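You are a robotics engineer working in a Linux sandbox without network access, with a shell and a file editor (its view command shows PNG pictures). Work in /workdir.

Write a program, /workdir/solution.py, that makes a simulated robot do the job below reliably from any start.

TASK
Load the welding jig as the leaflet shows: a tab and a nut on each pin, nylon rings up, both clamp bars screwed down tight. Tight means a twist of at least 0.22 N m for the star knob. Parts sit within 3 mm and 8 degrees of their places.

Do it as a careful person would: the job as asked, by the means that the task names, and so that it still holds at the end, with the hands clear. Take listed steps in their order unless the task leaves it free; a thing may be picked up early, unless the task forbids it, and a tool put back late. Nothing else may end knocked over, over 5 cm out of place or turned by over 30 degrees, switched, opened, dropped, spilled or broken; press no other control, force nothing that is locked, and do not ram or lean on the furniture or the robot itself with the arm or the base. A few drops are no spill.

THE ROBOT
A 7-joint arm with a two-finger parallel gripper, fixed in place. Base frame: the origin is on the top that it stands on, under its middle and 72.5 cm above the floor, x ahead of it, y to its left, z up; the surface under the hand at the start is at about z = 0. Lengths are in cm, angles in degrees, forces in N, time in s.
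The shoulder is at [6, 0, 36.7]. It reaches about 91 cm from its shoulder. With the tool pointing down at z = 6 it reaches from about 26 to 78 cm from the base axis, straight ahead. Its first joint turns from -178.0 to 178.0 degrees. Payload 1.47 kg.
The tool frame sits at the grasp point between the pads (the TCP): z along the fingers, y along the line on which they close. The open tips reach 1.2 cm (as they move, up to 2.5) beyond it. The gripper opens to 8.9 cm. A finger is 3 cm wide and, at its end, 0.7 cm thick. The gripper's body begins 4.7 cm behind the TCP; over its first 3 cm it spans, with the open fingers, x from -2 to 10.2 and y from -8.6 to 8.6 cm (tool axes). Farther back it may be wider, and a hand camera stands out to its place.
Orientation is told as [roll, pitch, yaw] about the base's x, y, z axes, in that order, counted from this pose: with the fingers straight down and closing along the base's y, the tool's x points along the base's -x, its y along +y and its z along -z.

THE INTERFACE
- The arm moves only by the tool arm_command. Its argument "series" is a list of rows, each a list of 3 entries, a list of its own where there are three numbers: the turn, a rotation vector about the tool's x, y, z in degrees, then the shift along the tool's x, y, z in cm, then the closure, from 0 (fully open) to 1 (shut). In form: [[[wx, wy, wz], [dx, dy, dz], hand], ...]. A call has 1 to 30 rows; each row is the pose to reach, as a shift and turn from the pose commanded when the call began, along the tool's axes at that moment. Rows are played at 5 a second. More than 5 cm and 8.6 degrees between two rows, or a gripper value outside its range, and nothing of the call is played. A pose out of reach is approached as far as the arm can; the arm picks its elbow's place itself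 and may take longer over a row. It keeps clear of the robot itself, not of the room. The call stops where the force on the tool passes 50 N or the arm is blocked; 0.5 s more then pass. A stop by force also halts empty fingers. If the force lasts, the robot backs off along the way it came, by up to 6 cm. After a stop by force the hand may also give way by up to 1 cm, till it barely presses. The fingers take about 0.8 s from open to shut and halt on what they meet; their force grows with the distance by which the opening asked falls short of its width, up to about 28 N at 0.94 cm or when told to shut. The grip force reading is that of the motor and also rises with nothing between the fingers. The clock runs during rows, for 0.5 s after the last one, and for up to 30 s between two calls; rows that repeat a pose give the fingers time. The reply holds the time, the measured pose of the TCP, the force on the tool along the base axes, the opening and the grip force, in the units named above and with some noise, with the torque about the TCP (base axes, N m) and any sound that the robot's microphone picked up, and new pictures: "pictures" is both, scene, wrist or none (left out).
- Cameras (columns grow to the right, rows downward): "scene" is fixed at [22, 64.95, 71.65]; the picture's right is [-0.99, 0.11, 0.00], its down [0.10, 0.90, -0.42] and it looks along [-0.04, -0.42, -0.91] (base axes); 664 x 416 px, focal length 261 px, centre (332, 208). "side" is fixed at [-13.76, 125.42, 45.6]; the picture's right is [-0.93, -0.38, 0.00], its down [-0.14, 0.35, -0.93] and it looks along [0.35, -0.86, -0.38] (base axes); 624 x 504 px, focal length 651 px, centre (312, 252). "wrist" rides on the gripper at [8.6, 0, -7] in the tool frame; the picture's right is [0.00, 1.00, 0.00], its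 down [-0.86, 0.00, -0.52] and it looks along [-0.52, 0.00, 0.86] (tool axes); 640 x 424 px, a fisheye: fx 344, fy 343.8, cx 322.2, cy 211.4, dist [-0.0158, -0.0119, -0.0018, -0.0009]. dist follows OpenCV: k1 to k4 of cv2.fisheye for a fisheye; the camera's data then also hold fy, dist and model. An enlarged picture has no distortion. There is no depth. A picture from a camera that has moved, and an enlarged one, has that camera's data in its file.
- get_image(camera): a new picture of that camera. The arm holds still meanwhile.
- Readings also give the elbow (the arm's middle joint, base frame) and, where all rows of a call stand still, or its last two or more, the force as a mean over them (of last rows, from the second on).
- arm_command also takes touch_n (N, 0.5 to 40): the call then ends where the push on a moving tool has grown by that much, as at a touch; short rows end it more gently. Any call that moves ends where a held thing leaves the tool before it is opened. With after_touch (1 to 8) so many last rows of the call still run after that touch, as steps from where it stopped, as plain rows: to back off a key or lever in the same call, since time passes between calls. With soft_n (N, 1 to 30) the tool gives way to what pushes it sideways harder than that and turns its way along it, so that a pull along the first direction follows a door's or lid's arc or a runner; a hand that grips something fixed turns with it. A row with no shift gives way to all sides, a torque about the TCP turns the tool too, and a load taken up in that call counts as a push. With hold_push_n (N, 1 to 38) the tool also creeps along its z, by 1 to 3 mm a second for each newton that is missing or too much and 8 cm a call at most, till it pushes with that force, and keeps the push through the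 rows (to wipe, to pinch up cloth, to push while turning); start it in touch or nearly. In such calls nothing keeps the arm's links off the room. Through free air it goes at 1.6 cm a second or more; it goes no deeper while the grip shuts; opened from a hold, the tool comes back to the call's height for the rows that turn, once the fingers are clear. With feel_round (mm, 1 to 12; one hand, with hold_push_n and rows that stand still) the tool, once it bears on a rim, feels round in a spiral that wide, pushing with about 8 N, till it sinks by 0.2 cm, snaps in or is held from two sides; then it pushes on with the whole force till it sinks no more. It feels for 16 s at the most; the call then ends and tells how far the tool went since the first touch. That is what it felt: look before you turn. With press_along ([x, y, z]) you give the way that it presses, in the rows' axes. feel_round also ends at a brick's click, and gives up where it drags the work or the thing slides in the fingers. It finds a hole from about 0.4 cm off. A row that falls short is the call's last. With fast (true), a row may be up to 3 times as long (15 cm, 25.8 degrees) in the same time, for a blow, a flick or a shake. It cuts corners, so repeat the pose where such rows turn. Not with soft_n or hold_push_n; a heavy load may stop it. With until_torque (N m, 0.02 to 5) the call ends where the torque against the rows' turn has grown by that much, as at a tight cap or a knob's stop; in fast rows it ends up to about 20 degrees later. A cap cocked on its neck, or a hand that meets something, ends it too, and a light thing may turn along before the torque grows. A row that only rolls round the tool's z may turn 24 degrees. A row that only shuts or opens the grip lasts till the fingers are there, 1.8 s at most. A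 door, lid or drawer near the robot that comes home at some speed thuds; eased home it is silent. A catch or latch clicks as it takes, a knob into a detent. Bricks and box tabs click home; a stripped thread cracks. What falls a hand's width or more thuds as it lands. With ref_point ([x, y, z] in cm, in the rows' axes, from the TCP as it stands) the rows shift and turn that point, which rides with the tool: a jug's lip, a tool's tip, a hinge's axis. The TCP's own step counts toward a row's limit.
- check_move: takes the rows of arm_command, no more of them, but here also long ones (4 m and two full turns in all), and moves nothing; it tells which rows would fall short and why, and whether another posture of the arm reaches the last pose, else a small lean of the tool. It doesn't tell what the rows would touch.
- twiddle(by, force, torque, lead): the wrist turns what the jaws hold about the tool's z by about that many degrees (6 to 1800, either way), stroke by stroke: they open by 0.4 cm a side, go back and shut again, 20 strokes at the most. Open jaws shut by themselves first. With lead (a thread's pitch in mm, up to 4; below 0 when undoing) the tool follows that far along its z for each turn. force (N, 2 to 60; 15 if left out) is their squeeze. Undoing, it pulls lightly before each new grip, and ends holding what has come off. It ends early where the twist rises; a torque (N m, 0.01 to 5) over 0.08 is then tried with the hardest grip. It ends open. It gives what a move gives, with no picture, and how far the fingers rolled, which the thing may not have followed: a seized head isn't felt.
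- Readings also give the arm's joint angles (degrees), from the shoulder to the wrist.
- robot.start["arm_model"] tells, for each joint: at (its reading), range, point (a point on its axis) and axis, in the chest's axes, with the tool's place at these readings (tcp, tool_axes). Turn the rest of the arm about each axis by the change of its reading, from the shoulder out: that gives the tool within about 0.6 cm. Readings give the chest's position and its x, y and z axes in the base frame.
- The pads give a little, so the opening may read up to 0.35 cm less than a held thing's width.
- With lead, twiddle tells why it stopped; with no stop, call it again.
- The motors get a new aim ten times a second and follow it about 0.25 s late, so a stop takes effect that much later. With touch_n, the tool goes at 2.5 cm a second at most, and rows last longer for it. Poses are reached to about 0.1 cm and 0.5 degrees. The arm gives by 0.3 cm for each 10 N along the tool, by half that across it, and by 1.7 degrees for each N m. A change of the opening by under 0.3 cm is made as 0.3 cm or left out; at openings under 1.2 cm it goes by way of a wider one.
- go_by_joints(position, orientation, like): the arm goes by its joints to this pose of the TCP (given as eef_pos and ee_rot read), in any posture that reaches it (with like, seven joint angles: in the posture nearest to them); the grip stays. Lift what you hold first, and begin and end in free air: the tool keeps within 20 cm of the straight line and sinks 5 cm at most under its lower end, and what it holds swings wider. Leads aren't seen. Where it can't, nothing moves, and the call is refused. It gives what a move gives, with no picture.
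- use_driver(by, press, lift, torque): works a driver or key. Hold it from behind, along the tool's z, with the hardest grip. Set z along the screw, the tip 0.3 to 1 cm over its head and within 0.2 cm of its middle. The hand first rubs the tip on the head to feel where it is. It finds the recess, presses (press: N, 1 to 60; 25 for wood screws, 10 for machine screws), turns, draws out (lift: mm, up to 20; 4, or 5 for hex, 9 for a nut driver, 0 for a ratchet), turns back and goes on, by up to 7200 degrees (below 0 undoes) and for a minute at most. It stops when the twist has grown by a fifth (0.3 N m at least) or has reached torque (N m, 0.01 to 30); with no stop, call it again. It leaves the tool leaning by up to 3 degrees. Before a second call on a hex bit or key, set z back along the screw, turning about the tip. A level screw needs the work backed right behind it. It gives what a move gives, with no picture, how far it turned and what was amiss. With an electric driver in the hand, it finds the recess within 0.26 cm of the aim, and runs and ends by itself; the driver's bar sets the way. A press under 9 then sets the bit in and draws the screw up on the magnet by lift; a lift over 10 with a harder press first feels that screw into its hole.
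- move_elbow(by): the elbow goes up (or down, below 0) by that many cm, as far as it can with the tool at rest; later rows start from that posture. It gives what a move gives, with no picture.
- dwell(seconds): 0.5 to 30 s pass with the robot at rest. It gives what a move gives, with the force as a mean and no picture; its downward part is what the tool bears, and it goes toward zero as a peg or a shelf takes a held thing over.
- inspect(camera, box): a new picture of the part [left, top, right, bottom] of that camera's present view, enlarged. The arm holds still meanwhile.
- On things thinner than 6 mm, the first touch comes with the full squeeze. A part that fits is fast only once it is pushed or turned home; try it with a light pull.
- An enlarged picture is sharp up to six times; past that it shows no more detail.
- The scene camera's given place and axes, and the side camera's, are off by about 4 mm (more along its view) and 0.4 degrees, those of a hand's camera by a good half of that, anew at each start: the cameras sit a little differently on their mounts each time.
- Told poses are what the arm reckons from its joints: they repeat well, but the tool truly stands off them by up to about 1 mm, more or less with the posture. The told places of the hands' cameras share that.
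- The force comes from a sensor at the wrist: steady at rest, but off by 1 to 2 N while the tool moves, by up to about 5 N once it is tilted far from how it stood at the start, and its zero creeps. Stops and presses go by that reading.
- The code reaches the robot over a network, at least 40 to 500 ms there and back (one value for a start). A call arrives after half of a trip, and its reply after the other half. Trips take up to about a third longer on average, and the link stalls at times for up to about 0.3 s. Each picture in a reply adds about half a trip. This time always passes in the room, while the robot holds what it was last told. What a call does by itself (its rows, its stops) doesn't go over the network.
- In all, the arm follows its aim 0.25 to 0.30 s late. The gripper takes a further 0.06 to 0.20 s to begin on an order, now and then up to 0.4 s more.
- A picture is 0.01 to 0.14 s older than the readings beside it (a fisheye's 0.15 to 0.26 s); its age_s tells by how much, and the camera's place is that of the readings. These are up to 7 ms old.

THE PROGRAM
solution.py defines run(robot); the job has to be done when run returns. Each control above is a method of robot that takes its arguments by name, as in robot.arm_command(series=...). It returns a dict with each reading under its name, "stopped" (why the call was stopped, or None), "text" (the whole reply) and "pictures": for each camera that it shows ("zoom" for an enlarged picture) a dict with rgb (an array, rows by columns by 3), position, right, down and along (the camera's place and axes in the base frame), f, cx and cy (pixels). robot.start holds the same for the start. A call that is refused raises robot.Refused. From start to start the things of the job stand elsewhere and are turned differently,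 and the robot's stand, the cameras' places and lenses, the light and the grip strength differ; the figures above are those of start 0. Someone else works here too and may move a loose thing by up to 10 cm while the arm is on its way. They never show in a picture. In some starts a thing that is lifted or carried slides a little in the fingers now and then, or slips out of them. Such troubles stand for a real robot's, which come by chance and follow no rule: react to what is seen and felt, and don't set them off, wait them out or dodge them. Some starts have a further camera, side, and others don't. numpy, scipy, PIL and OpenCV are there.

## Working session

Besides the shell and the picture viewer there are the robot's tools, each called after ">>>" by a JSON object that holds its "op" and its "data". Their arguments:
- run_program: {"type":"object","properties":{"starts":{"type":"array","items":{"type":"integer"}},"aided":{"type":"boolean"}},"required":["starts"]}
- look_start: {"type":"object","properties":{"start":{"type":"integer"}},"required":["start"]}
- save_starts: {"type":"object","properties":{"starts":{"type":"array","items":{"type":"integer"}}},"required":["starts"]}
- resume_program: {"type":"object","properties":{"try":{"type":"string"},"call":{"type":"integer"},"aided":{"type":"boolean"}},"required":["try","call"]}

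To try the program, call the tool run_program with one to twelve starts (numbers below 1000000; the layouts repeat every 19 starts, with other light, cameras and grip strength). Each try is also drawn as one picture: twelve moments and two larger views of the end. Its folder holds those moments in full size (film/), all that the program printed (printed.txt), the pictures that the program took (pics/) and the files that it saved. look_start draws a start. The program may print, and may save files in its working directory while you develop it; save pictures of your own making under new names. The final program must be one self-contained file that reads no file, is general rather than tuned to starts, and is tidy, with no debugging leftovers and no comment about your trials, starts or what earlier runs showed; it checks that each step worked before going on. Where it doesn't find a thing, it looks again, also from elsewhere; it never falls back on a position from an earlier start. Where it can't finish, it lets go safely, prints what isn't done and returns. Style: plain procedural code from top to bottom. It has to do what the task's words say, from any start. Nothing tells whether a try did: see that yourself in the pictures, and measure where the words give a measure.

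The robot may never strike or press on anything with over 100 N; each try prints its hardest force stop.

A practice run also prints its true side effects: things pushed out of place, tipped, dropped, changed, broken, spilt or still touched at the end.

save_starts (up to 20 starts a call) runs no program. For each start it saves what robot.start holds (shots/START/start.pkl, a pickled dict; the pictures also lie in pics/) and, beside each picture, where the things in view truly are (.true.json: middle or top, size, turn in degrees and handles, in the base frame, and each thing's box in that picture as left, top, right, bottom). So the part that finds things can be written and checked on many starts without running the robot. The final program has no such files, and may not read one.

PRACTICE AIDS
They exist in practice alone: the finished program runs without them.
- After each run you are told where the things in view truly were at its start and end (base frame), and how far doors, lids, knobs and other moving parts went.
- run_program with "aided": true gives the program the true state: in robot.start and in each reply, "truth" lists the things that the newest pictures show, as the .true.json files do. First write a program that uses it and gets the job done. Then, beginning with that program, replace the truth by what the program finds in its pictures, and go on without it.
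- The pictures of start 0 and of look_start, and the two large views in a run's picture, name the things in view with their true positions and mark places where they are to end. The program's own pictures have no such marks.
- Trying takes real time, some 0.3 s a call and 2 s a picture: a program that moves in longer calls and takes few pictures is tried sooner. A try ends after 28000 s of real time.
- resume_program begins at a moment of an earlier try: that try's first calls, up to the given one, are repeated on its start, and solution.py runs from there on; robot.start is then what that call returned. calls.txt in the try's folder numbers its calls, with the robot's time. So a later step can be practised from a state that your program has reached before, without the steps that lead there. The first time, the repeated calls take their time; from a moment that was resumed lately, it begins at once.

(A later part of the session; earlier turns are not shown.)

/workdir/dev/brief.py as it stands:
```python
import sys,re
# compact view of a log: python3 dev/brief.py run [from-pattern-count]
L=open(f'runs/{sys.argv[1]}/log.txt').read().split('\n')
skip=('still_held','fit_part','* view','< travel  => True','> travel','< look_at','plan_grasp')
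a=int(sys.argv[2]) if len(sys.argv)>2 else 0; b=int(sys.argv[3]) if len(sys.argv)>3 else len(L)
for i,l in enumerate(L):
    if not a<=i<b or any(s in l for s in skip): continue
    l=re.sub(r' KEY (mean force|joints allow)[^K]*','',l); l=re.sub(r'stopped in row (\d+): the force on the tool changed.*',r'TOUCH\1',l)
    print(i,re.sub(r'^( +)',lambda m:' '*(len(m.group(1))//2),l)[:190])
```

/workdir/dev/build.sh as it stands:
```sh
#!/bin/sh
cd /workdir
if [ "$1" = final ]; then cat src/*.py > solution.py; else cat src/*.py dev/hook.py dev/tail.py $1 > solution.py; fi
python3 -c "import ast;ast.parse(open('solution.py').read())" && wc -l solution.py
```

```bash
cd /workdir; cat src/85_act.py src/90_run.py
```

```text
# ---------------------------------------------------------------- handling the parts

def lose(job, part, where):
    """A part isn't where it was thought to be: forget it, get the hand clear and look for it."""
    job["parts"] = [other for other in job["parts"] if other is not part]
    job["held"] = None
    if job["tool"][2, 3] < 10:
        job["opening"] = min(job["width"] + 0.8, FULL_OPENING)
        follow(job, [raised(job["commanded"], 3)], 0.5, touch_n=10)
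    seek_part(job, part["kind"], np.r_[where[:2], 0])


def still_held(job):
    """True if the fingers still have the part, even if it has turned in them; if not, it is looked for."""
    if job["held"] is not None and abs(job["width"] - job["held width"]) > 0.4:
        set_opening(job, 0)
        job.update({"held width": job["width"], "direct": False})
        if job["width"] < 0.4:
            lose(job, job["held"], (job["tool"] @ job["grip"])[:3, 3])
    return job["held"] is not None


def hover_over(job, part, seat):
    """Plan a grasp, go above it and look again, until plan and hand agree. Returns the plan, or None."""
    if is_contorted(job, 105):
        straighten_arm(job)
    for look in range(6):
        plan = plan_grasp(job, part, seat)
        if plan is None:
            return None
        job["opening"] = plan["opening"]
        if look and is_near(plan["hover"], job["commanded"], 0.8, 8):
            return plan
        if not travel(job, plan["hover"], [plan["tool"]] + plan["exit"]):
            part.setdefault("failed", []).append(plan["tool"])
            return None
        if not look_again(job, part):
            job["misses"].append(part["T"])
            lose(job, part, part["T"][:3, 3])
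            return None
    return None


def pick(job, part, seat):
    """Take a loose part. True if it is in the fingers, lifted."""
    plan = hover_over(job, part, seat)
    if plan is None:
        return False
    follow(job, [plan["hover"]])
    follow(job, [between(plan["tool"], plan["hover"], 0.5)], 0.5, touch_n=5)
    job["commanded"] = job["tool"]
    if not job["reply"]["stopped"] and not follow(job, [plan["tool"]], 0.4, touch_n=5):
        follow(job, [raised(job["commanded"], 0.15)])
    if is_near(plan["tool"], job["tool"], 0.45, 3):
        set_opening(job, 0)
    if not plan["width"] - 0.45 < job["width"] < plan["spread"] + 0.4:
        part.setdefault("failed", []).append(plan["tool"])
        set_opening(job, plan["opening"])
        follow(job, [plan["hover"]], 2)
        return False
    grip = inverse(job["tool"]) @ plan["tool"] @ plan["grip"]
    job.update({"held": part, "grip": grip, "held width": job["width"], "direct": plan["direct"]})
    lifted = follow(job, plan["exit"], 0.5, touch_n=12)
    if still_held(job) and not lifted and job["tool"][2, 3] < plan["exit"][-1][2, 3] - 1:
        follow(job, [plan["tool"]], 0.5, touch_n=12)
        let_go(job, plan["opening"] - job["width"], LIFT)
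        part.setdefault("failed", []).append(plan["tool"])
    return job["held"] is not None


def dislodge(job, part):
    """Drag a part that can't be taken where it lies into the open, if that can be done, and locate it anew."""
    plan, place = plan_drag(job, part), part["T"][:3, 3]
    job["misses"].append(part["T"])
    if plan is not None:
        tool, shift = plan
        job["opening"] = 0
        if travel(job, raised(tool, LIFT), [tool, pose(shift) @ tool]) and not follow(job, [raised(tool, -1.5)], 0.3, touch_n=3):
            pressed = raised(job["commanded"], -0.2)
            follow(job, [pressed], 0.1)
            follow(job, [pose(shift) @ pressed], 0.25, touch_n=BUMP_FORCE)
            place = place + (job["tool"] - pressed)[:3, 3]
    lose(job, part, place)


def check_grip(job):
    """Measure how the part sits in the fingers. True if it was seen there."""
    kind, tool = job["held"]["kind"], job["tool"]
    shape, axes = SHAPES[kind], tool[:3, :3]
    expected = tool @ job["grip"]
    view = photograph(job, expected[:3, 3], 0.8 * norm(HALF_SIZE[kind]) + 1.2)
    twist = 8 if kind == "knob" else 1.5
    starts = [nudged(expected, np.r_[0, 0, 0, 0, turn, 0], axes) for turn in range(-30, 31, 5)]
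    near = search(view, shape, [expected], grid(axes[:, 0], axes[:, 1], 0.25, 0.04), 0.04)
    far = search(view, shape, starts, grid(axes[:, 0], axes[:, 2], 1.5, 0.08), 0.06, keep=4)
    fits = [fit([view], shape, T, [0.3, 0.1, 0.03, 0.5, 0.7, twist], 0.12, axes) for T in near]
    for T in far:
        T, quality = fit([view], shape, T, [0.4, 0.2, 0.4, 1, 6, twist], 0.2, axes)
        fits.append((T, quality - 0.05))
    T, quality = max(fits, key=lambda entry: entry[1], default=(expected, 0))
    if quality > GOOD_FIT - 0.1:
        job["grip"] = inverse(tool) @ T
    job["held"]["T"] = tool @ job["grip"]
    return quality > GOOD_FIT - 0.1


def jig_correction(job, seat):
    """The small shift by which the jig is seen off its known pose from here."""
    view = photograph(job, seat[:3, 3], 9)
    view["blocks"] += [planes for part in job["parts"] for planes in solids_of(part)]
    here = flat(*seat[:3, 3])
    T, quality = fit([view], JIG, job["jig"], [0.08, 0.08, 0.04, 0, 0, 0.02], 0.15)
    return pose((T @ inverse(job["jig"]) @ here)[:3, 3] - seat[:3, 3]) if quality > 0.4 else np.eye(4)


def let_go(job, spare, rise, back=0):
    """Open the fingers a little, draw them back along themselves, and lift them off the part."""
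    job["held"].update(T=job["tool"] @ job["grip"], quality=1)
    job["held"] = None
    set_opening(job, job["width"] + spare)
    drawn = job["commanded"] @ pose((0, 0, -back))
    return follow(job, [drawn, raised(drawn, rise)], 1.5 if back == 0 else 0.6)


def set_down(job, seat):
    """Put the held part on the bench, to take it again in a better way."""
    part = job["held"]
    tool = plan_set_down(job, seat)
    if tool is None:
        return False
    arrived = travel(job, raised(tool, LIFT), [tool])
    if not still_held(job) or not arrived:
        return False
    follow(job, [raised(tool, 1.5)], 0.5, touch_n=4) and follow(job, [raised(tool, -0.5)], 0.15, touch_n=3)
    if not still_held(job):
        return False
    lean = off_upright(part["kind"], job["tool"] @ job["grip"])
    let_go(job, 1.5, 2, DRAW_BACK)
    part["T"] = flat(*part["T"][:2, 3], 0, bearing(part["T"][:3, 0])) @ RESTS[part["kind"]][0]
    part["failed"] = []
    if lean > 10:
        lose(job, part, part["T"][:3, 3])
    return True


def lower_on_seat(job, goal):
    """Slide the held part down its pin or stud. Returns the height that it still lacks."""
    kind = job["held"]["kind"]
    tool, entry = goal @ inverse(job["grip"]), seating_height(kind)

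    def lacking():
        return (job["tool"] @ job["grip"])[2, 3] - goal[2, 3]

    if home_in(job, tool, (entry + 0.9, entry + 0.6, entry + 0.35)) > 0.25:
        return lacking()
    follow(job, [raised(tool, -0.25)], 0.12, touch_n=4)
    on_line = norm((job["tool"] - tool)[:2, 3]) < 0.25
    if lacking() > 0.15 and job["width"] > job["held width"] - 0.4 and on_line and kind != "tab":
        rows = rows_for(np.eye(4), [np.eye(4)] * 15, job["opening"])
        downward = (-job["commanded"][2, :3]).tolist()
        take_reading(job, job["robot"].arm_command(series=rows, hold_push_n=8, feel_round=3, press_along=downward))
        if lacking() > 0.15:
            follow(job, [raised(job["commanded"], -lacking() - 0.25)], 0.12, touch_n=5)
    return lacking()


def put_on_seat(job, seat):
    """Carry the held part over its seat and lower it. True once it is let go there."""
    kind = job["held"]["kind"]
    clear = seating_height(kind) + 1.3
    for _ in range(4):
        goal = plan_seating(job, kind, job["grip"], job["width"], seat, surroundings(job), job["commanded"])
        if goal is None:
            return False
        tool = goal @ inverse(job["grip"])
        arrived = travel(job, raised(tool, clear), [tool])
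        if not (still_held(job) and arrived and job["direct"] and check_grip(job)):
            return False
        tool = goal @ inverse(job["grip"])
        if not is_near(raised(tool, clear), job["commanded"], 0.6, 4) or room_at(job, tool, [job["width"]], surroundings(job)) < -0.1:
            continue
        off_fence = pose(-FENCE_GAP[kind] * job["jig"][:3, 1])
        lacking = lower_on_seat(job, off_fence @ jig_correction(job, seat) @ goal)
        if lacking < 0.25 or job["width"] < job["held width"] - 0.4:
            let_go(job, job["held width"] + 0.7 - job["width"], seating_height(kind) + 2.5)
            return True
        follow(job, [raised(job["commanded"], clear - lacking)], 1)
    return False


def sits_on(kind, T, seat):
    turn = abs(wrap((bearing(T[:3, 0]) - bearing(seat[:3, 0])) * 360 / SYMMETRY[kind])) * SYMMETRY[kind] / 360
    return norm((T - seat)[:3, 3]) < 0.26 and off_upright(kind, T) < 6 and (turn < 6 or kind == "knob")


def check_seated(job, part, seat):
    """Look at a part on the jig. True if it sits in its place."""
    kind = part["kind"]
    shape = SHAPES[kind]
    view = with_blocks(job, photograph(job, seat[:3, 3], 0.8 * norm(HALF_SIZE[kind]) + 1.5), part)
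    turns = range(0, 60, 5) if SYMMETRY[kind] == 60 else range(-8, 9, 2)
    heights = np.arange(-1, 2.4, 0.06)[:, None] * (0, 0, 1)
    likely = search(view, shape, [seat @ flat(0, 0, 0, turn) for turn in turns], heights, 0.06)
    fits = [fit([view], shape, T, [0.08, 0.08, 0.3, 2, 2, 4], 0.15) for T in likely]
    needed = max([FAIR_FIT] + [quality - 0.06 for _, quality in fits])
    seated = [T for T, quality in fits if quality > needed and sits_on(kind, T, seat)]
    part.update(seated=bool(seated), T=seated[0] if seated else part["T"])
    return part["seated"]


def next_part(job, kind, seat):
    """The loose part to take next: one that lies in the way of the seat, else the nearest that gave no trouble."""
    def distance(part):
        return norm((part["T"] - seat)[:2, 3])

    loose = [part for part in job["parts"] if part["kind"] == kind and not part["seated"]]
    in_the_way = [part for part in loose if over_jig(job, part["T"]) and distance(part) < 2 * HALF_SIZE[kind][0]]
    return min(in_the_way or loose, key=lambda part: distance(part) + 100 * part.get("troubles", 0))


def fill(job, kind, seat):
    """Bring a part of this kind onto the seat. Returns the part, or None."""
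    for _ in range(24):
        if missing(job, kind) and not seek_part(job, kind, seat[:3, 3], 50):
            return None
        part = job["held"] or next_part(job, kind, seat)
        if job["held"] is None and sits_on(kind, part["T"], seat):
            part["seated"] = True
            return part
        elif job["held"] is None and not pick(job, part, seat):
            part["troubles"] = part.get("troubles", 0) + 1
            if part["troubles"] >= 3 and any(part is other for other in job["parts"]):
                dislodge(job, part)
        elif job["direct"] and put_on_seat(job, seat):
            if check_seated(job, part, seat):
                return part
            lose(job, part, seat[:3, 3])
        elif job["held"] is not None:
            set_down(job, seat)
    return None


def screw_down(job, knob):
    """Take a knob that sits on its stud and turn it. True if the twist rose to the tightening torque."""
    star, width = apply(knob["T"], (0, 0, STAR_HEIGHT)), 2 * HALF_SIZE["knob"][0]
    job["opening"] = width + 1.4
    if is_contorted(job, 45):
        straighten_arm(job)
    for twist in (90, 60, 120, 30, 0, -60):
        tool = grasp_pose(star, bearing(star - SHOULDER) + twist, width, DEPTHS["knob"][0])
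        if posture(job, tool) is not None and travel(job, raised(tool, LIFT), [tool]):
            break
    else:
        return False
    tight = False
    if follow(job, [tool], 0.4, touch_n=5):
        for _ in range(8):
            reply = take_reading(job, job["robot"].twiddle(by=720, force=15, torque=TIGHTENING_TORQUE, lead=THREAD_PITCH_MM))
            if reply["stopped"]:
                tight = "rose to the torque" in reply["stopped"]
                break
        knob["T"] = raised(knob["T"], job["tool"][2, 3] - tool[2, 3])
    set_opening(job, FULL_OPENING)
    follow(job, [raised(job["commanded"], LIFT)], 1.5)
    return tight


def tighten(job, knob, seat):
    """True once a knob is tight and is seen to be down on its bar."""
    return any(screw_down(job, knob) and check_seated(job, knob, raised(seat, -KNOB_TRAVEL)) for _ in range(4))


def stand_clear(job):
    """Put down whatever is still held, and lift the hand away."""
    if job["held"] is not None:
        set_down(job, job["tool"])
    if job["held"] is not None:
        follow(job, [raised(job["commanded"], -job["tool"][2, 3])], 0.4, touch_n=4)
        let_go(job, 1.0, LIFT)
    follow(job, [raised(job["commanded"], 8)], 1.5, touch_n=10)


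# ---------------------------------------------------------------- the job

def start_job(robot):
    job = {"robot": robot, "model": read_arm_model(robot.start), "opening": FULL_OPENING, "fixed": robot_body(),
           "jig": None, "parts": [], "misses": [], "held": None, "grip": None, "bumped": False, "mount error": np.eye(4)}
    take_reading(job, robot.start)
    job["lens"] = make_view(robot.start["pictures"]["wrist"])
    job["mount"] = inverse(job["tool"]) @ job["lens"]["T"]
    return job


def load_jig(job):
    """Do the leaflet's steps in order. Returns what isn't done, or None."""
    if not find_jig(job):
        return "the jig wasn't found"
    if not find_leaflet(job):
        return "the leaflet wasn't found"
    if not calibrate(job):
        return "the jig couldn't be measured"
    if not survey(job):
        return "the board with the tabs wasn't found"
    for kind in ("tab", "nut", "bar", "knob"):
        for x, y in [(x, 0) for x in PINS] if kind in ("tab", "nut") else [(x, STUD_Y) for x in STUDS]:
            seat = job["jig"] @ flat(x, y, SEAT_HEIGHT[kind], 90 if kind == "tab" else 0)
            part = fill(job, kind, seat)
            if part is None:
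                return f"the {kind} at {x} cm along the jig isn't in place"
            if kind == "knob" and not tighten(job, part, seat):
                return f"the knob at {x} cm along the jig isn't tight"
    return None


def run(robot):
    job = start_job(robot)
    try:
        trouble = load_jig(job)
    except robot.Refused as refusal:
        trouble = f"the jig isn't fully loaded, as the robot refused a move ({refusal})"
    stand_clear(job)
    print(f"Not done: {trouble}." if trouble else "The jig is loaded and both knobs are tight.")
```

```bash
cd /workdir; dev/build.sh final; python3 - <<'E'
import ast,re
src=open('solution.py').read()
t=ast.parse(src)
names=[]
for n in t.body:
    if isinstance(n,ast.FunctionDef): names.append(n.name)
    elif isinstance(n,ast.Assign):
        for x in ast.walk(n.targets[0]):
            if isinstance(x,ast.Name): names.append(x.id)
for n in names:
    if len(re.findall(r'\b'+n+r'\b',src))<2: print('unused',n)
E
cp -r src tmp/src_022; cat dev/hook.py dev/tail.py; python3 dev/brief.py 021_start0 | cut -c1-170 | head -150
```

```text
1728 solution.py
unused run


# ---- development hooks
import pickle as _pk, time as _tm
np.set_printoptions(precision=2, suppress=True, linewidth=200)
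_D = {'n': 0, 'depth': 0}
def log(*a):
    with open('log.txt', 'a') as f: print('  ' * _D['depth'] + ' '.join(str(x) for x in a), file=f)
def _p(T):
    return '[%.2f %.2f %.2f | az %.1f lean %.1f]' % (*T[:3, 3], bearing(T[:3, 0]), min(lean_of(T), 180 - lean_of(T)) if T[2,2]<-0.3 else lean_of(T))
def _s(x):
    if isinstance(x, np.ndarray) and x.shape == (4, 4): return _p(x)
    if isinstance(x, dict):
        if 'robot' in x: return ''
        if 'rgb' in x: return 'view%s' % x.get('id', '')
        if 'kind' in x and 'T' in x: return '<%s %s>' % (x['kind'], _p(x['T']))
        if 'edges' in x: return 'shape'
        return '{' + ', '.join('%s: %s' % (k, _s(v)) for k, v in x.items()) + '}'
    if isinstance(x, (list, tuple)): return '(' + ', '.join(_s(y) for y in x[:5]) + (' ..%d' % len(x) if len(x) > 5 else '') + ')'
    if isinstance(x, (float, np.floating)): return '%.2f' % x
    if isinstance(x, np.ndarray) and x.size > 12: return 'array%s' % (x.shape,)
    return str(x)
def _trace(name, enter=False):
    f = globals().get(name)
    if f is None: return
    def g(*a, **k):
        args = ' '.join(_s(x) for x in a if _s(x)) + ''.join(' %s=%s' % (n, _s(v)) for n, v in k.items())
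        t = _tm.process_time()
        if enter:
            log('>', name, args); _D['depth'] += 1
        try: r = f(*a, **k)
        finally:
            if enter: _D['depth'] -= 1
        t = _tm.process_time() - t
        log('<' if enter else '-', name, '' if enter else args, '=>', _s(r), '(%.1fs)' % t if t > 1 else '')
        return r
    globals()[name] = g
_KNOWN = {'stops so far', 'mean force', "joints allow a turn about the tool's z of", 'clock','eef_pos','ee_rot','ft_force','torque','width','gripper_force','joint angles','elbow','chest position','chest axes','stopped','text','pictures','truth','arm_model'}
_take = take_reading
def take_reading(job, reply, planned=None):
    r = _take(job, reply, planned); _D['job'] = job
    log('.', 't%.0f' % reply['clock'], _p(job['tool']), 'w%.2f' % reply['width'], 'F', reply['ft_force'], 'M', reply['torque'], 'J', [int(j) for j in reply['joint angles']], reply.get('stopped') or '',
        'g%.0f' % reply['gripper_force'], *['KEY %s: %s' % (k, str(v)[:100]) for k, v in reply.items() if k not in _KNOWN])
    return r
_photo = photograph
def photograph(job, *a, **k):
    v = _photo(job, *a, **k); _D['n'] += 1; v['id'] = _D['n']
    _pk.dump({k: x for k, x in v.items() if k != 'rgb'} | {'png': cv2.imencode('.jpg', v['rgb'][..., ::-1], [cv2.IMWRITE_JPEG_QUALITY, 97])[1], 'tool': job['tool'], 'width': job['width'], 'jig': job['jig']}, open('v%03d.pkl' % v['id'], 'wb'))
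    log('* view%d' % v['id'], 'f%.0f' % v['f'][0])
    return v

class _Spy:
    def __init__(self, robot): self.r = robot
    def __getattr__(self, n):
        f = getattr(self.r, n)
        if n != 'check_move': return f
        def g(**k):
            try: r = f(**k)
            except self.r.Refused as e:
                log('! check refused', str(e)[:200]); raise
            if 'fall short' in r['text']: log('! check', len(k['series']), r['text'][:260].replace('\n', ' '))
            return r
        return g
for _n in ('find_jig','survey','calibrate','straighten_arm','fill','pick','put_on_seat','set_down','tighten','lower_on_seat','home_in','lose','seek_part','search_spot','travel','look_at','find_leaflet','dislodge','screw_down'): _trace(_n,True)
for _n in ('locate','plan_grasp','look_again','check_grip','jig_correction','check_seated','plan_set_down','find_cartons','plan_drag','place_board','fit_leaflet','fit_part','still_held'): _trace(_n)
_run = run
def run(robot):
    try: _run(_Spy(robot))
    finally:
        j = _D.get('job')
        if j:
            _pk.dump({k: v for k, v in j.items() if k not in ('robot', 'reply', 'lens')}, open('job.pkl', 'wb'))
            print('clock', j['reply']['clock'], 'views', _D['n'])
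_cg = check_grip
def check_grip(job):
    g = job['grip']; r = _cg(job); d = inverse(g) @ job['grip']; log('  grip change', (job['grip'] - g)[:3, 3], g[:3, :3] @ turn_of(d)); return r
0 . t0 [-7.06 47.27 33.10 | az 180.0 lean 0.0] w8.90 F [0.0, 0.0, 0.0] M [0.0, 0.0, 0.0] J [99, 3, 6, 111, 0, 64, -74]  g0
1 > find_jig 
2  > look_at [24.  43.5  0. ] 40 33.00
4    . t5 [22.25 39.53 33.02 | az 67.6 lean 21.1] w8.90 F [0.3, -0.1, -0.3] M [0.03, 0.03, 0.0] J [67, -21, 0, 145, 0, 35, 0]  g0
8 < find_jig  => True 
9 > find_leaflet 
10  > look_at [28.4  44.09  0.  ] 40 33.00
12    . t9 [26.39 40.24 33.00 | az 63.2 lean 21.1] w8.90 F [0.2, 0.2, 0.1] M [-0.02, 0.03, -0.01] J [64, -16, -1, 141, -1, 34, 0]  g0
16  - fit_leaflet view2 [24.40 44.07 0.00 | az -89.7 lean 0.0] => ([42.87 42.74 0.48 | az -101.1 lean 0.0], 0.65) (1.3s)
17 < find_leaflet  => True (1.4s)
18 > calibrate 
19  > look_at [24.36 51.07  2.8 ] 19 twists=(-130)
21    . t16 [21.90 55.33 12.17 | az -59.7 lean 21.0] w8.90 F [-0.1, -0.1, 0.0] M [0.01, 0.0, 0.01] J [74, 47, 6, 80, -19, 69, 148]  g0
25  > look_at [24.44 37.07  2.8 ] 19 twists=(-45)
27    . t21 [19.78 35.59 12.21 | az 18.4 lean 20.9] w8.90 F [0.0, 0.3, 0.3] M [-0.04, 0.01, -0.03] J [64, 7, 4, 151, -64, 18, 111]  g0
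31  > look_at [24.36 51.07  2.8 ] 19 twists=(45)
33    . t26 [26.45 46.63 12.22 | az 115.3 lean 21.0] w8.90 F [0.1, 0.0, 0.4] M [0.0, 0.0, 0.0] J [0, 44, 57, 127, -48, 22, -24]  g0
37  > look_at [24.44 37.07  2.8 ] 19 twists=(130)
39    . t31 [29.21 38.23 12.16 | az -166.4 lean 21.1] w8.90 F [0.0, 0.3, 0.1] M [-0.05, -0.01, 0.03] J [-9, 62, 71, 114, -47, 68, -107]  g0
43 < calibrate  => True 
44 > survey 
45  > look_at [28.58 43.98  0.  ] 40 33.00
47    . t37 [26.54 40.21 32.95 | az 62.9 lean 20.8] w8.90 F [0.3, 0.1, 0.0] M [-0.02, 0.03, -0.01] J [-66, 25, 131, 139, -30, 39, 22]  g0
53  - look_again <tab [12.28 75.03 2.30 | az 17.3 lean 0.0]> => True 
56  - look_again <tab [14.38 67.40 2.30 | az 14.3 lean 0.0]> => True 
59  - look_again <tab [23.20 69.89 2.30 | az 18.5 lean 0.0]> => True 
62  - look_again <bar [11.37 46.96 0.70 | az 17.0 lean 0.0]> => True 
65  - look_again <bar [19.99 18.63 0.70 | az 159.7 lean 0.0]> => True 
68  - look_again <knob [34.64 30.66 1.35 | az -1.9 lean 0.0]> => True 
71  - look_again <knob [31.65 18.22 1.35 | az 40.8 lean 0.0]> => True 
74  - look_again <nut [11.46 29.67 0.60 | az -4.8 lean 0.0]> => True 
75  > look_at [34.64 13.99  0.  ] 40 33.00
77    . t49 [30.62 12.11 33.00 | az 26.0 lean 21.0] w8.90 F [-0.1, 0.1, 0.2] M [-0.01, 0.0, -0.03] J [-112, 73, 147, 164, -43, 69, 35]  g0
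83  - look_again <nut [31.26 9.61 0.60 | az 45.6 lean 0.0]> => True 
86  - look_again <nut [34.23 49.61 0.60 | az -2.2 lean 0.0]> => False 
87  > look_at [34.53 73.99  0.  ] 40 33.00
89    . t57 [32.93 70.01 33.05 | az 69.0 lean 20.9] w8.90 F [0.3, 0.1, 0.5] M [-0.03, 0.05, -0.01] J [-91, -48, 144, 59, 30, 58, -13]  g0
95  - look_again <tab [21.15 77.52 2.30 | az 12.7 lean 0.0]> => True 
98  - look_again <nut [34.41 49.78 0.60 | az -0.5 lean 0.0]> => True 
99  > look_at [40.58 44.    0.  ] 40 33.00
101    . t64 [37.85 40.66 33.02 | az 51.9 lean 21.2] w8.90 F [-0.1, 0.4, 0.1] M [-0.07, -0.02, -0.04] J [-71, 7, 124, 128, -11, 34, 8]  g0
105  > look_at [14.64 13.95  0.  ] 40 33.00
107    . t70 [18.83 12.99 33.00 | az 168.2 lean 21.0] w8.90 F [0.2, 0.1, -0.1] M [0.01, 0.04, 0.02] J [-82, 79, 133, 152, -25, 98, -87]  g0
113  - look_again <nut [22.50 -3.28 0.60 | az 1.4 lean 0.0]> => True 
114  - place_board ([12.28 75.02 2.30 | az 17.4 lean 0.0], [14.40 67.35 2.30 | az 14.5 lean 0.0], [23.24 69.80 2.30 | az 18.5 lean 0.0], [21.20 77.46 2.30 | az 12.5 lean 
115  - find_cartons (view7, view16, view19, view22, view23) [24.58 43.97 0.00 | az -89.9 lean 0.0] ([12.28 75.02 2.30 | az 17.4 lean 0.0], [14.40 67.35 2.30 | az 14.5 lea
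116 < survey  => True (8.5s)
117 > pick <bar [11.36 47.00 0.70 | az 17.1 lean 0.0]> [26.62 52.48 4.10 | az -89.9 lean 0.0]
118  > straighten_arm 
119   . t76 [32.99 32.21 35.92 | az 49.9 lean 0.3] w8.90 F [0.1, 0.1, 0.0] M [-0.01, 0.02, -0.01] J [-87, 13, 141, 122, -9, 68, 7]  g0
120   . t78 [32.18 32.00 29.73 | az 50.5 lean 8.7] w8.90 F [0.3, 0.3, 0.1] M [-0.03, 0.05, 0.01] J [-50, 9, 103, 122, -9, 68, 7]  g0
121   . t80 [32.49 31.35 28.00 | az 49.9 lean 11.7] w8.90 F [0.1, -0.2, -0.3] M [0.03, 0.03, -0.02] J [-16, 1, 68, 122, -4, 68, 3]  g0
122   . t82 [33.12 31.58 31.03 | az 49.3 lean 8.6] w8.90 F [0.1, -0.1, -0.4] M [0.0, 0.02, -0.01] J [14, -4, 36, 122, -2, 68, 2]  g0
123   . t83 [33.00 32.23 35.95 | az 49.9 lean 0.1] w8.90 F [-0.2, -0.1, 0.2] M [0.02, -0.02, 0.0] J [47, -10, 2, 122, 0, 67, 0]  g0
124  < straighten_arm  => True 
127   . t89 [11.36 46.90 6.87 | az 17.3 lean 0.2] w3.36 F [0.3, -0.2, 0.0] M [0.03, 0.05, 0.01] J [71, 29, 11, 127, -13, 24, 75]  g0
131  - look_again <bar [11.36 47.00 0.70 | az 17.1 lean 0.0]> => True 
133  . t91 [11.29 47.01 6.99 | az 17.3 lean 0.2] w3.36 F [0.1, 0.0, 0.1] M [0.0, 0.02, 0.0] J [71, 29, 11, 127, -13, 24, 75]  g0
134  . t93 [11.34 46.99 4.90 | az 17.3 lean 0.2] w3.36 F [0.2, 0.0, 0.2] M [0.01, 0.03, 0.0] J [72, 32, 9, 126, -14, 21, 76]  g0
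135  . t95 [11.23 47.07 3.01 | az 16.9 lean 0.1] w3.36 F [-0.2, 0.4, 0.4] M [-0.06, -0.02, 0.0] J [73, 36, 8, 125, -15, 20, 77]  g0
136  . t97 [11.24 47.06 3.02 | az 16.9 lean 0.1] w1.79 F [-0.4, 0.0, 0.0] M [0.01, -0.06, 0.01] J [73, 35, 8, 125, -15, 19, 77]  g28
137  . t99 [11.41 47.08 6.97 | az 16.9 lean 0.1] w1.79 F [0.0, -0.2, -2.1] M [0.03, 0.0, -0.02] J [71, 29, 10, 126, -13, 24, 76]  g28
139 < pick  => True 
141  . t106 [12.08 48.94 8.02 | az 82.8 lean 100.2] w1.79 F [0.1, -0.2, -1.6] M [0.01, -0.13, -0.01] J [5, 97, 64, 93, -11, 67, -22]  g28
143 . t108 [11.64 48.96 8.32 | az 83.1 lean 100.1] w6.88 F [-4.5, 0.1, 5.5] M [-0.03, -0.14, 0.06] J [5, 97, 65, 94, -11, 67, -22]  g0
144 > lose <bar [11.31 47.04 0.70 | az 17.2 lean 0.0]> [ 9.83 49.28  7.58]
145  . t110 [12.01 48.94 11.02 | az 83.1 lean 100.1] w7.68 F [0.0, 0.1, 0.2] M [0.01, -0.05, 0.04] J [4, 94, 66, 96, -10, 67, -20]  g0
146  > seek_part bar [ 9.83 49.28  0.  ]
147   > search_spot bar [ 9.83 49.28  0.  ] 4 0
148    > look_at [ 9.83 49.28  2.  ] 18.80 10 [  0  20 -20] slanted=True
150      . t115 [9.71 47.51 12.25 | az 85.4 lean 3.0] w8.90 F [-0.1, 0.0, 0.3] M [-0.01, -0.02, 0.0] J [32, 33, 52, 126, -46, 37, 32]  g0
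154    > look_at [ 9.83 49.28  2.  ] 18.80 10 [110  80  50  30] slanted=True
156      . t120 [11.66 49.81 12.26 | az -164.6 lean 2.7] w8.90 F [0.2, 0.3, 0.1] M [-0.06, 0.03, -0.01] J [22, 53, 66, 116, -59, 56, -74]  g0
160    > look_at [ 9.83 49.28  2.  ] 18.80 10 [-110  -80  -50  -30] slanted=True
162      . t127 [9.31 49.98 12.23 | az 41.3 lean 2.9] w8.90 F [0.1, -0.2, 0.7] M [0.02, 0.0, -0.01] J [44, 32, 42, 121, -39, 38, 73]  g0
163      . t130 [8.17 50.10 12.25 | az -24.4 lean 2.8] w8.90 F [0.1, 0.2, 0.1] M [-0.04, 0.03, 0.0] J [57, 29, 31, 119, -28, 39, 132]  g0
167    - locate bar (view26, view27, view28) [ 9.83 49.28  2.  ] 4 => () (13.6s)
168   < search_spot  => () (14.1s)
169   > search_spot bar [ 9.83 49.28  0.  ] 11 0
170    > look_at [ 9.83 49.28  2.  ] 27.20 10 [  0  20 -20] slanted=True
172      . t149 [9.88 50.32 20.16 | az 85.6 lean 2.8] w8.90 F [0.1, 0.0, 0.1] M [0.0, 0.04, 0.0] J [28, 28, 61, 120, -34, 47, 23]  g0
176    > look_at [ 9.83 49.28  2.  ] 27.20 10 [110  80  50  30] slanted=True
178      . t155 [8.92 49.04 20.15 | az -164.4 lean 2.9] w8.90 F [0.0, 0.1, 0.1] M [-0.01, 0.01, -0.01] J [17, 47, 78, 117, -50, 62, -75]  g0
182    > look_at [ 9.83 49.28  2.  ] 27.20 10 [-110  -80  -50  -30] slanted=True
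184      . t161 [10.17 48.92 20.19 | az 41.5 lean 2.9] w8.90 F [0.2, -0.1, 0.1] M [0.02, 0.03, -0.01] J [34, 20, 53, 123, -26, 45, 63]  g0
185      . t164 [10.75 48.91 20.17 | az -24.5 lean 2.9] w8.90 F [-0.1, 0.0, 0.1] M [0.01, -0.01, 0.0] J [47, 18, 40, 120, -19, 48, 123]  g0
189    - locate bar (view29, view30, view31) [ 9.83 49.28  2.  ] 11 => ((0.78, [-0.72 50.20 0.64 | az 106.1 lean 0.3]), (0.78, [-0.72 50.20 0.64 | az 106.1 lean 0.3])) (3
190   < search_spot  => ((0.78, [-0.72 50.20 0.64 | az 106.1 lean 0.3]), (0.78, [-0.72 50.20 0.64 | az 106.1 lean 0.3])) (4.1s)
191   > search_spot bar [-0.72 50.2   0.64] 2 0
192    > look_at [-0.72 50.2   2.  ] 16.40 10 [  0  20 -20] slanted=True
194      . t174 [-0.41 47.58 9.95 | az 97.7 lean 2.9] w8.90 F [0.0, 0.4, -0.1] M [-0.06, 0.0, -0.01] J [45, 39, 51, 125, -53, 37, 36]  g0
198    > look_at [-0.72 50.2   2.  ] 16.40 10 [110  80  50  30] slanted=True
200      . t179 [1.63 51.41 10.00 | az -152.5 lean 3.3] w8.90 F [0.1, -0.1, -0.1] M [0.03, 0.02, 0.0] J [36, 58, 64, 111, -61, 56, -75]  g0
204    > look_at [-0.72 50.2   2.  ] 16.40 10 [-110  -80  -50  -30] slanted=True
206      . t186 [-1.80 51.00 10.07 | az 53.4 lean 3.0] w8.90 F [0.0, 0.1, 0.0] M [-0.02, 0.01, -0.01] J [57, 39, 43, 116, -46, 39, 77]  g0
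207      . t189 [-3.28 50.78 9.99 | az -12.1 lean 2.9] w8.90 F [-0.2, 0.1, 0.0] M [-0.01, -0.03, 0.0] J [70, 35, 32, 114, -33, 39, 136]  g0
211    - locate bar (view32, view33, view34) [-0.72 50.2   2.  ] 2 => ((0.81, [-0.71 50.24 0.67 | az 106.0 lean 0.2]), (0.81, [-0.71 50.24 0.67 | az 106.0 lean 0.2]), (0.
212   < search_spot  => ((0.81, [-0.71 50.24 0.67 | az 106.0 lean 0.2]), (0.81, [-0.71 50.24 0.67 | az 106.0 lean 0.2]), (0.16, [-0.67 49.43 0.50 | az 87.1 lean 89.5]), (
213  < seek_part  => True (21.8s)
214 < lose  => None (21.9s)
215 > pick <bar [20.01 18.61 0.70 | az 159.8 lean 0.0]> [26.62 52.48 4.10 | az -89.9 lean 0.0]
216  ! check 1 would fall short: row 1 (row 1: the arm would meet the robot's body; short by 13.5 cm and 3.0 degrees; another posture of the arm reaches the last pose)
217  ! check 1 would fall short: row 1 (row 1: the arm would meet the robot's body; short by 11.0 cm and 2.0 degrees; another posture of the arm reaches the last pose)
220   . t199 [20.08 18.61 6.95 | az -20.2 lean 0.2] w3.36 F [0.1, -0.1, 0.4] M [0.01, 0.02, 0.0] J [33, 3, 12, 174, -20, 2, 86]  g0
224  - look_again <bar [20.01 18.61 0.70 | az 159.8 lean 0.0]> => True 
226  . t201 [19.86 18.66 6.96 | az -20.2 lean 0.1] w3.36 F [-0.1, 0.1, 0.0] M [-0.01, -0.01, -0.01] J [33, 3, 12, 174, -20, 2, 86]  g0
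227  . t203 [19.89 18.63 4.98 | az -20.2 lean 0.3] w3.36 F [0.0, -0.1, 0.0] M [0.03, 0.01, 0.0] J [57, 11, -12, 172, -27, -4, 93]  g0
228  . t205 [19.81 18.66 2.90 | az -20.2 lean 0.2] w3.36 F [-0.3, -0.1, 0.1] M [0.02, -0.05, 0.0] J [60, 19, -13, 170, -25, -11, 92]  g0
229  . t207 [19.79 18.65 2.90 | az -20.0 lean 0.2] w1.79 F [-0.2, -0.7, 0.1] M [0.05, 0.03, 0.02] J [60, 19, -13, 170, -26, -11, 92]  g28
230  . t210 [19.86 18.67 6.97 | az -20.0 lean 0.2] w1.79 F [0.3, 0.1, -2.1] M [0.01, 0.04, -0.01] J [32, 3, 14, 174, -19, 2, 85]  g28
232 < pick  => True 
234  > straighten_arm 
235   . t217 [33.02 32.23 35.92 | az 50.2 lean 0.3] w1.79 F [0.2, 0.0, -1.8] M [0.0, 0.04, 0.01] J [37, -10, 11, 122, 2, 67, -2]  g28
236   . t218 [32.99 32.21 35.96 | az 50.1 lean 0.2] w1.79 F [0.0, 0.1, -1.8] M [-0.02, 0.01, 0.01] J [37, -10, 11, 123, 2, 67, -2]  g28
237  < straighten_arm  => True 
238  . t225 [12.06 38.89 7.97 | az 81.0 lean 100.0] w1.79 F [-0.1, 0.1, -2.1] M [-0.01, 0.02, -0.07] J [89, 58, 25, 108, -71, 105, 82]  g28
240 . t227 [12.07 38.89 7.95 | az 81.0 lean 100.0] w6.94 F [0.0, 0.1, 0.0] M [-0.01, -0.01, -0.06] J [89, 58, 25, 108, -71, 105, 82]  g0
241 > lose <bar [19.86 18.66 0.70 | az 159.9 lean 0.0]> [14.2  38.62  7.55]
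242  . t229 [12.08 38.90 10.94 | az 81.0 lean 100.0] w7.74 F [0.0, -0.2, 0.3] M [0.01, 0.03, -0.03] J [88, 53, 27, 111, -70, 106, 80]  g0
243  > seek_part bar [14.2  38.62  0.  ]
244   > search_spot bar [14.2  38.62  0.  ] 4 0
245    > look_at [14.2  38.62  2.  ] 18.80 10 [  0  20 -20] slanted=True
247      . t234 [13.78 36.85 12.29 | az 78.3 lean 2.9] w8.90 F [0.3, 0.0, -0.2] M [0.02, 0.05, -0.01] J [19, 12, 54, 149, -26, 22, 19]  g0
251    > look_at [14.2  38.62  2.  ] 18.80 10 [110  80  50  30] slanted=True
253      . t239 [15.98 38.86 12.21 | az -172.1 lean 2.8] w8.90 F [0.1, 0.7, 0.3] M [-0.08, 0.02, 0.01] J [2, 34, 68, 138, -50, 40, -78]  g0
257    > look_at [14.2  38.62  2.  ] 18.80 10 [-110  -80  -50  -30] slanted=True
259      . t246 [13.69 39.40 12.24 | az 33.8 lean 2.8] w8.90 F [0.2, -0.2, 0.3] M [0.05, 0.04, -0.01] J [37, 13, 38, 144, -25, 25, 65]  g0
260      . t249 [12.69 39.60 12.25 | az -32.0 lean 3.1] w8.90 F [-0.2, -0.1, 0.1] M [0.03, -0.02, 0.0] J [51, 13, 28, 141, -19, 28, 128]  g0
264    - locate bar (view36, view37, view38) [14.2  38.62  2.  ] 4 => ((0.77, [15.49 37.12 0.71 | az 100.8 lean 0.9]), (0.77, [15.49 37.12 0.71 | az 100.8 lean 0.9]), (0.
265   < search_spot  => ((0.77, [15.49 37.12 0.71 | az 100.8 lean 0.9]), (0.77, [15.49 37.12 0.71 | az 100.8 lean 0.9]), (0.43, [15.71 37.01 0.52 | az 100.7 lean 90.8])) 
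266   > search_spot bar [15.49 37.12  0.71] 2 0
267    > look_at [15.49 37.12  2.  ] 16.40 10 [  0  20 -20] slanted=True
269      . t258 [14.85 34.60 10.02 | az 75.6 lean 3.1] w8.90 F [-0.1, -0.1, 0.0] M [0.02, 0.01, -0.01] J [23, 13, 45, 153, -34, 16, 25]  g0
273    > look_at [15.49 37.12  2.  ] 16.40 10 [110  80  50  30] slanted=True
275      . t263 [18.09 37.34 9.99 | az -174.4 lean 3.1] w8.90 F [-0.2, -0.1, 0.2] M [0.02, -0.02, 0.0] J [2, 35, 63, 140, -53, 36, -77]  g0
279    > look_at [15.49 37.12  2.  ] 16.40 10 [-110  -80  -50  -30] slanted=True
281      . t270 [14.73 38.17 9.99 | az 31.6 lean 2.9] w8.90 F [-0.1, -0.1, 0.0] M [0.02, -0.01, 0.0] J [42, 16, 31, 145, -30, 21, 69]  g0
282      . t273 [13.34 38.56 10.01 | az -34.1 lean 3.1] w8.90 F [-0.4, -0.2, 0.2] M [0.04, -0.05, 0.0] J [57, 15, 20, 143, -20, 24, 130]  g0
286    - locate bar (view39, view40, view41) [15.49 37.12  2.  ] 2 => ((0.84, [15.47 37.11 0.67 | az 100.8 lean 0.1]), (0.84, [15.47 37.11 0.67 | az 100.8 lean 0.1]), (0.
287   < search_spot  => ((0.84, [15.47 37.11 0.67 | az 100.8 lean 0.1]), (0.84, [15.47 37.11 0.67 | az 100.8 lean 0.1]), (0.43, [15.49 37.24 0.63 | az 100.8 lean 100.5]),
288  < seek_part  => True (7.5s)
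289 < lose  => None (7.5s)
290 > pick <knob [34.68 30.57 1.35 | az -3.9 lean 0.0]> [26.62 52.48 6.85 | az -89.9 lean 0.0]
293   . t281 [34.71 30.61 7.56 | az -63.7 lean 0.3] w5.15 F [-0.2, -0.1, 0.2] M [0.03, -0.01, 0.0] J [33, 22, 11, 138, -12, 20, 119]  g0
297  - look_again <knob [34.68 30.57 1.35 | az -3.9 lean 0.0]> => True 
299  . t283 [34.57 30.53 7.58 | az -63.7 lean 0.2] w5.15 F [0.2, 0.1, 0.1] M [0.0, 0.05, 0.0] J [33, 22, 11, 138, -12, 20, 119]  g0
300  . t285 [34.68 30.61 5.60 | az -63.7 lean 0.2] w5.15 F [0.3, -0.3, 0.3] M [0.04, 0.04, 0.0] J [35, 25, 9, 137, -13, 17, 120]  g0
301  . t287 [34.56 30.53 3.56 | az -63.6 lean 0.1] w5.15 F [0.0, -0.2, -0.1] M [0.04, 0.01, -0.01] J [37, 29, 7, 137, -15, 13, 121]  g0
302  . t289 [34.56 30.52 3.58 | az -63.6 lean 0.1] w3.55 F [0.0, -0.1, 0.3] M [0.02, 0.01, -0.01] J [37, 29, 7, 137, -15, 13, 121]  g28
303  . t291 [34.51 30.49 7.50 | az -63.6 lean 0.1] w3.55 F [0.3, 0.3, -0.1] M [-0.05, 0.06, 0.0] J [34, 22, 10, 139, -12, 19, 119]  g28
```

```bash
cd /workdir; python3 dev/brief.py 021_start0 303 | grep -E '^[0-9]+ {1,3}[<>-]' | grep -v -E 'look_at|look_again' | cut -c1-190 | head -90; ls runs/021_start0 | grep -v '^v'; cat runs/021_start0/printed.txt
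```

```text
305 < pick  => True 
310 > lose <knob [34.60 30.53 1.35 | az -3.7 lean 0.0]> [10.07 51.65  6.94]
312  > seek_part knob [10.07 51.65  0.  ]
313   > search_spot knob [10.07 51.65  0.  ] 4 0
334   < search_spot  => () (8.7s)
335   > search_spot knob [10.07 51.65  0.  ] 11 0
356   < search_spot  => ((0.67, [9.38 44.82 1.34 | az 14.5 lean 0.8]), (0.67, [9.38 44.82 1.34 | az 14.4 lean 0.8]), (0.67, [9.38 44.82 1.34 | az 14.4 lean 0.8]), (0.67, [9.38 44.82 1.34 | a
357   > search_spot knob [ 9.38 44.82  1.34] 2 0
378   < search_spot  => ((0.78, [9.33 44.81 1.30 | az 14.3 lean 0.8]), (0.78, [9.33 44.81 1.30 | az 14.4 lean 0.8]), (0.27, [9.55 44.59 1.21 | az -168.2 lean 57.6]), (0.26, [9.44 44.51 1.39 
379  < seek_part  => True (27.5s)
380 < lose  => None (27.5s)
381 > dislodge <knob [9.33 44.81 1.32 | az 14.3 lean 0.0]>
382  - plan_drag <knob [9.33 44.81 1.32 | az 14.3 lean 0.0]> => ([9.33 44.81 5.08 | az 85.7 lean 0.0], [-0.69  3.94  0.  ]) 
389  > lose <knob [9.33 44.81 1.32 | az 14.3 lean 0.0]> [ 8.7  48.73  1.52]
391   > seek_part knob [ 8.7  48.73  0.  ]
436   < seek_part  => True (6.3s)
437  < lose  => None (6.3s)
438 < dislodge  => None (6.4s)
439 > pick <knob [8.34 48.80 1.32 | az 14.3 lean 0.0]> [26.62 52.48 6.85 | az -89.9 lean 0.0]
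454 < pick  => True (39.7s)
455 > set_down [26.62 52.48 6.85 | az -89.9 lean 0.0]
456  - plan_set_down [26.62 52.48 6.85 | az -89.9 lean 0.0] => [11.69 48.61 2.55 | az 83.3 lean 60.0] 
485   > straighten_arm 
491   < straighten_arm  => True 
519  < travel  => False (1.2s)
521 < set_down  => False (1.4s)
522 > pick <knob [8.30 48.76 1.32 | az 14.1 lean 0.0]> [26.62 52.48 6.85 | az -89.9 lean 0.0]
530  > lose <knob [8.30 48.76 1.32 | az 14.1 lean 0.0]> [ 8.3  48.76  1.32]
532   > seek_part knob [ 8.3  48.76  0.  ]
1195   < seek_part  => True (325.6s)
1196  < lose  => None (325.6s)
1197 < pick  => False (342.1s)
1198 > pick <knob [8.43 18.20 1.50 | az 4.1 lean 53.7]> [26.62 52.48 6.85 | az -89.9 lean 0.0]
1200 < pick  => False (19.8s)
1201 > dislodge <nut [11.43 29.60 0.60 | az 10.8 lean 0.0]>
1202  - plan_drag <nut [11.43 29.60 0.60 | az 10.8 lean 0.0]> => ([11.43 29.60 3.63 | az 79.6 lean 0.0], [-4.  0.  0.]) 
1209  > lose <nut [11.43 29.60 0.60 | az 10.8 lean 0.0]> [ 8.77 29.55  0.8 ]
1211   > seek_part nut [ 8.77 29.55  0.  ]
1256   < seek_part  => True (16.4s)
1257  < lose  => None (16.4s)
1258 < dislodge  => None (16.6s)
calls.txt
film
film.png
job.pkl
log.txt
pics
printed.txt
solution.py
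bar [-0.71 50.24  0.7 ] 0
bar [15.47 37.11  0.7 ] 0
knob [ 9.33 44.81  1.32] 180
knob [ 8.34 48.8   1.32] 180
knob [ 8.3  48.76  1.32] 180
knob [ 8.43 18.2   1.5 ] 54
drag [11.43 29.6   0.6 ] [ 8.94 29.91  0.6 ]
Not done: the tab at -12.5 cm along the jig isn't in place.
clock 1544.0 views 148
```

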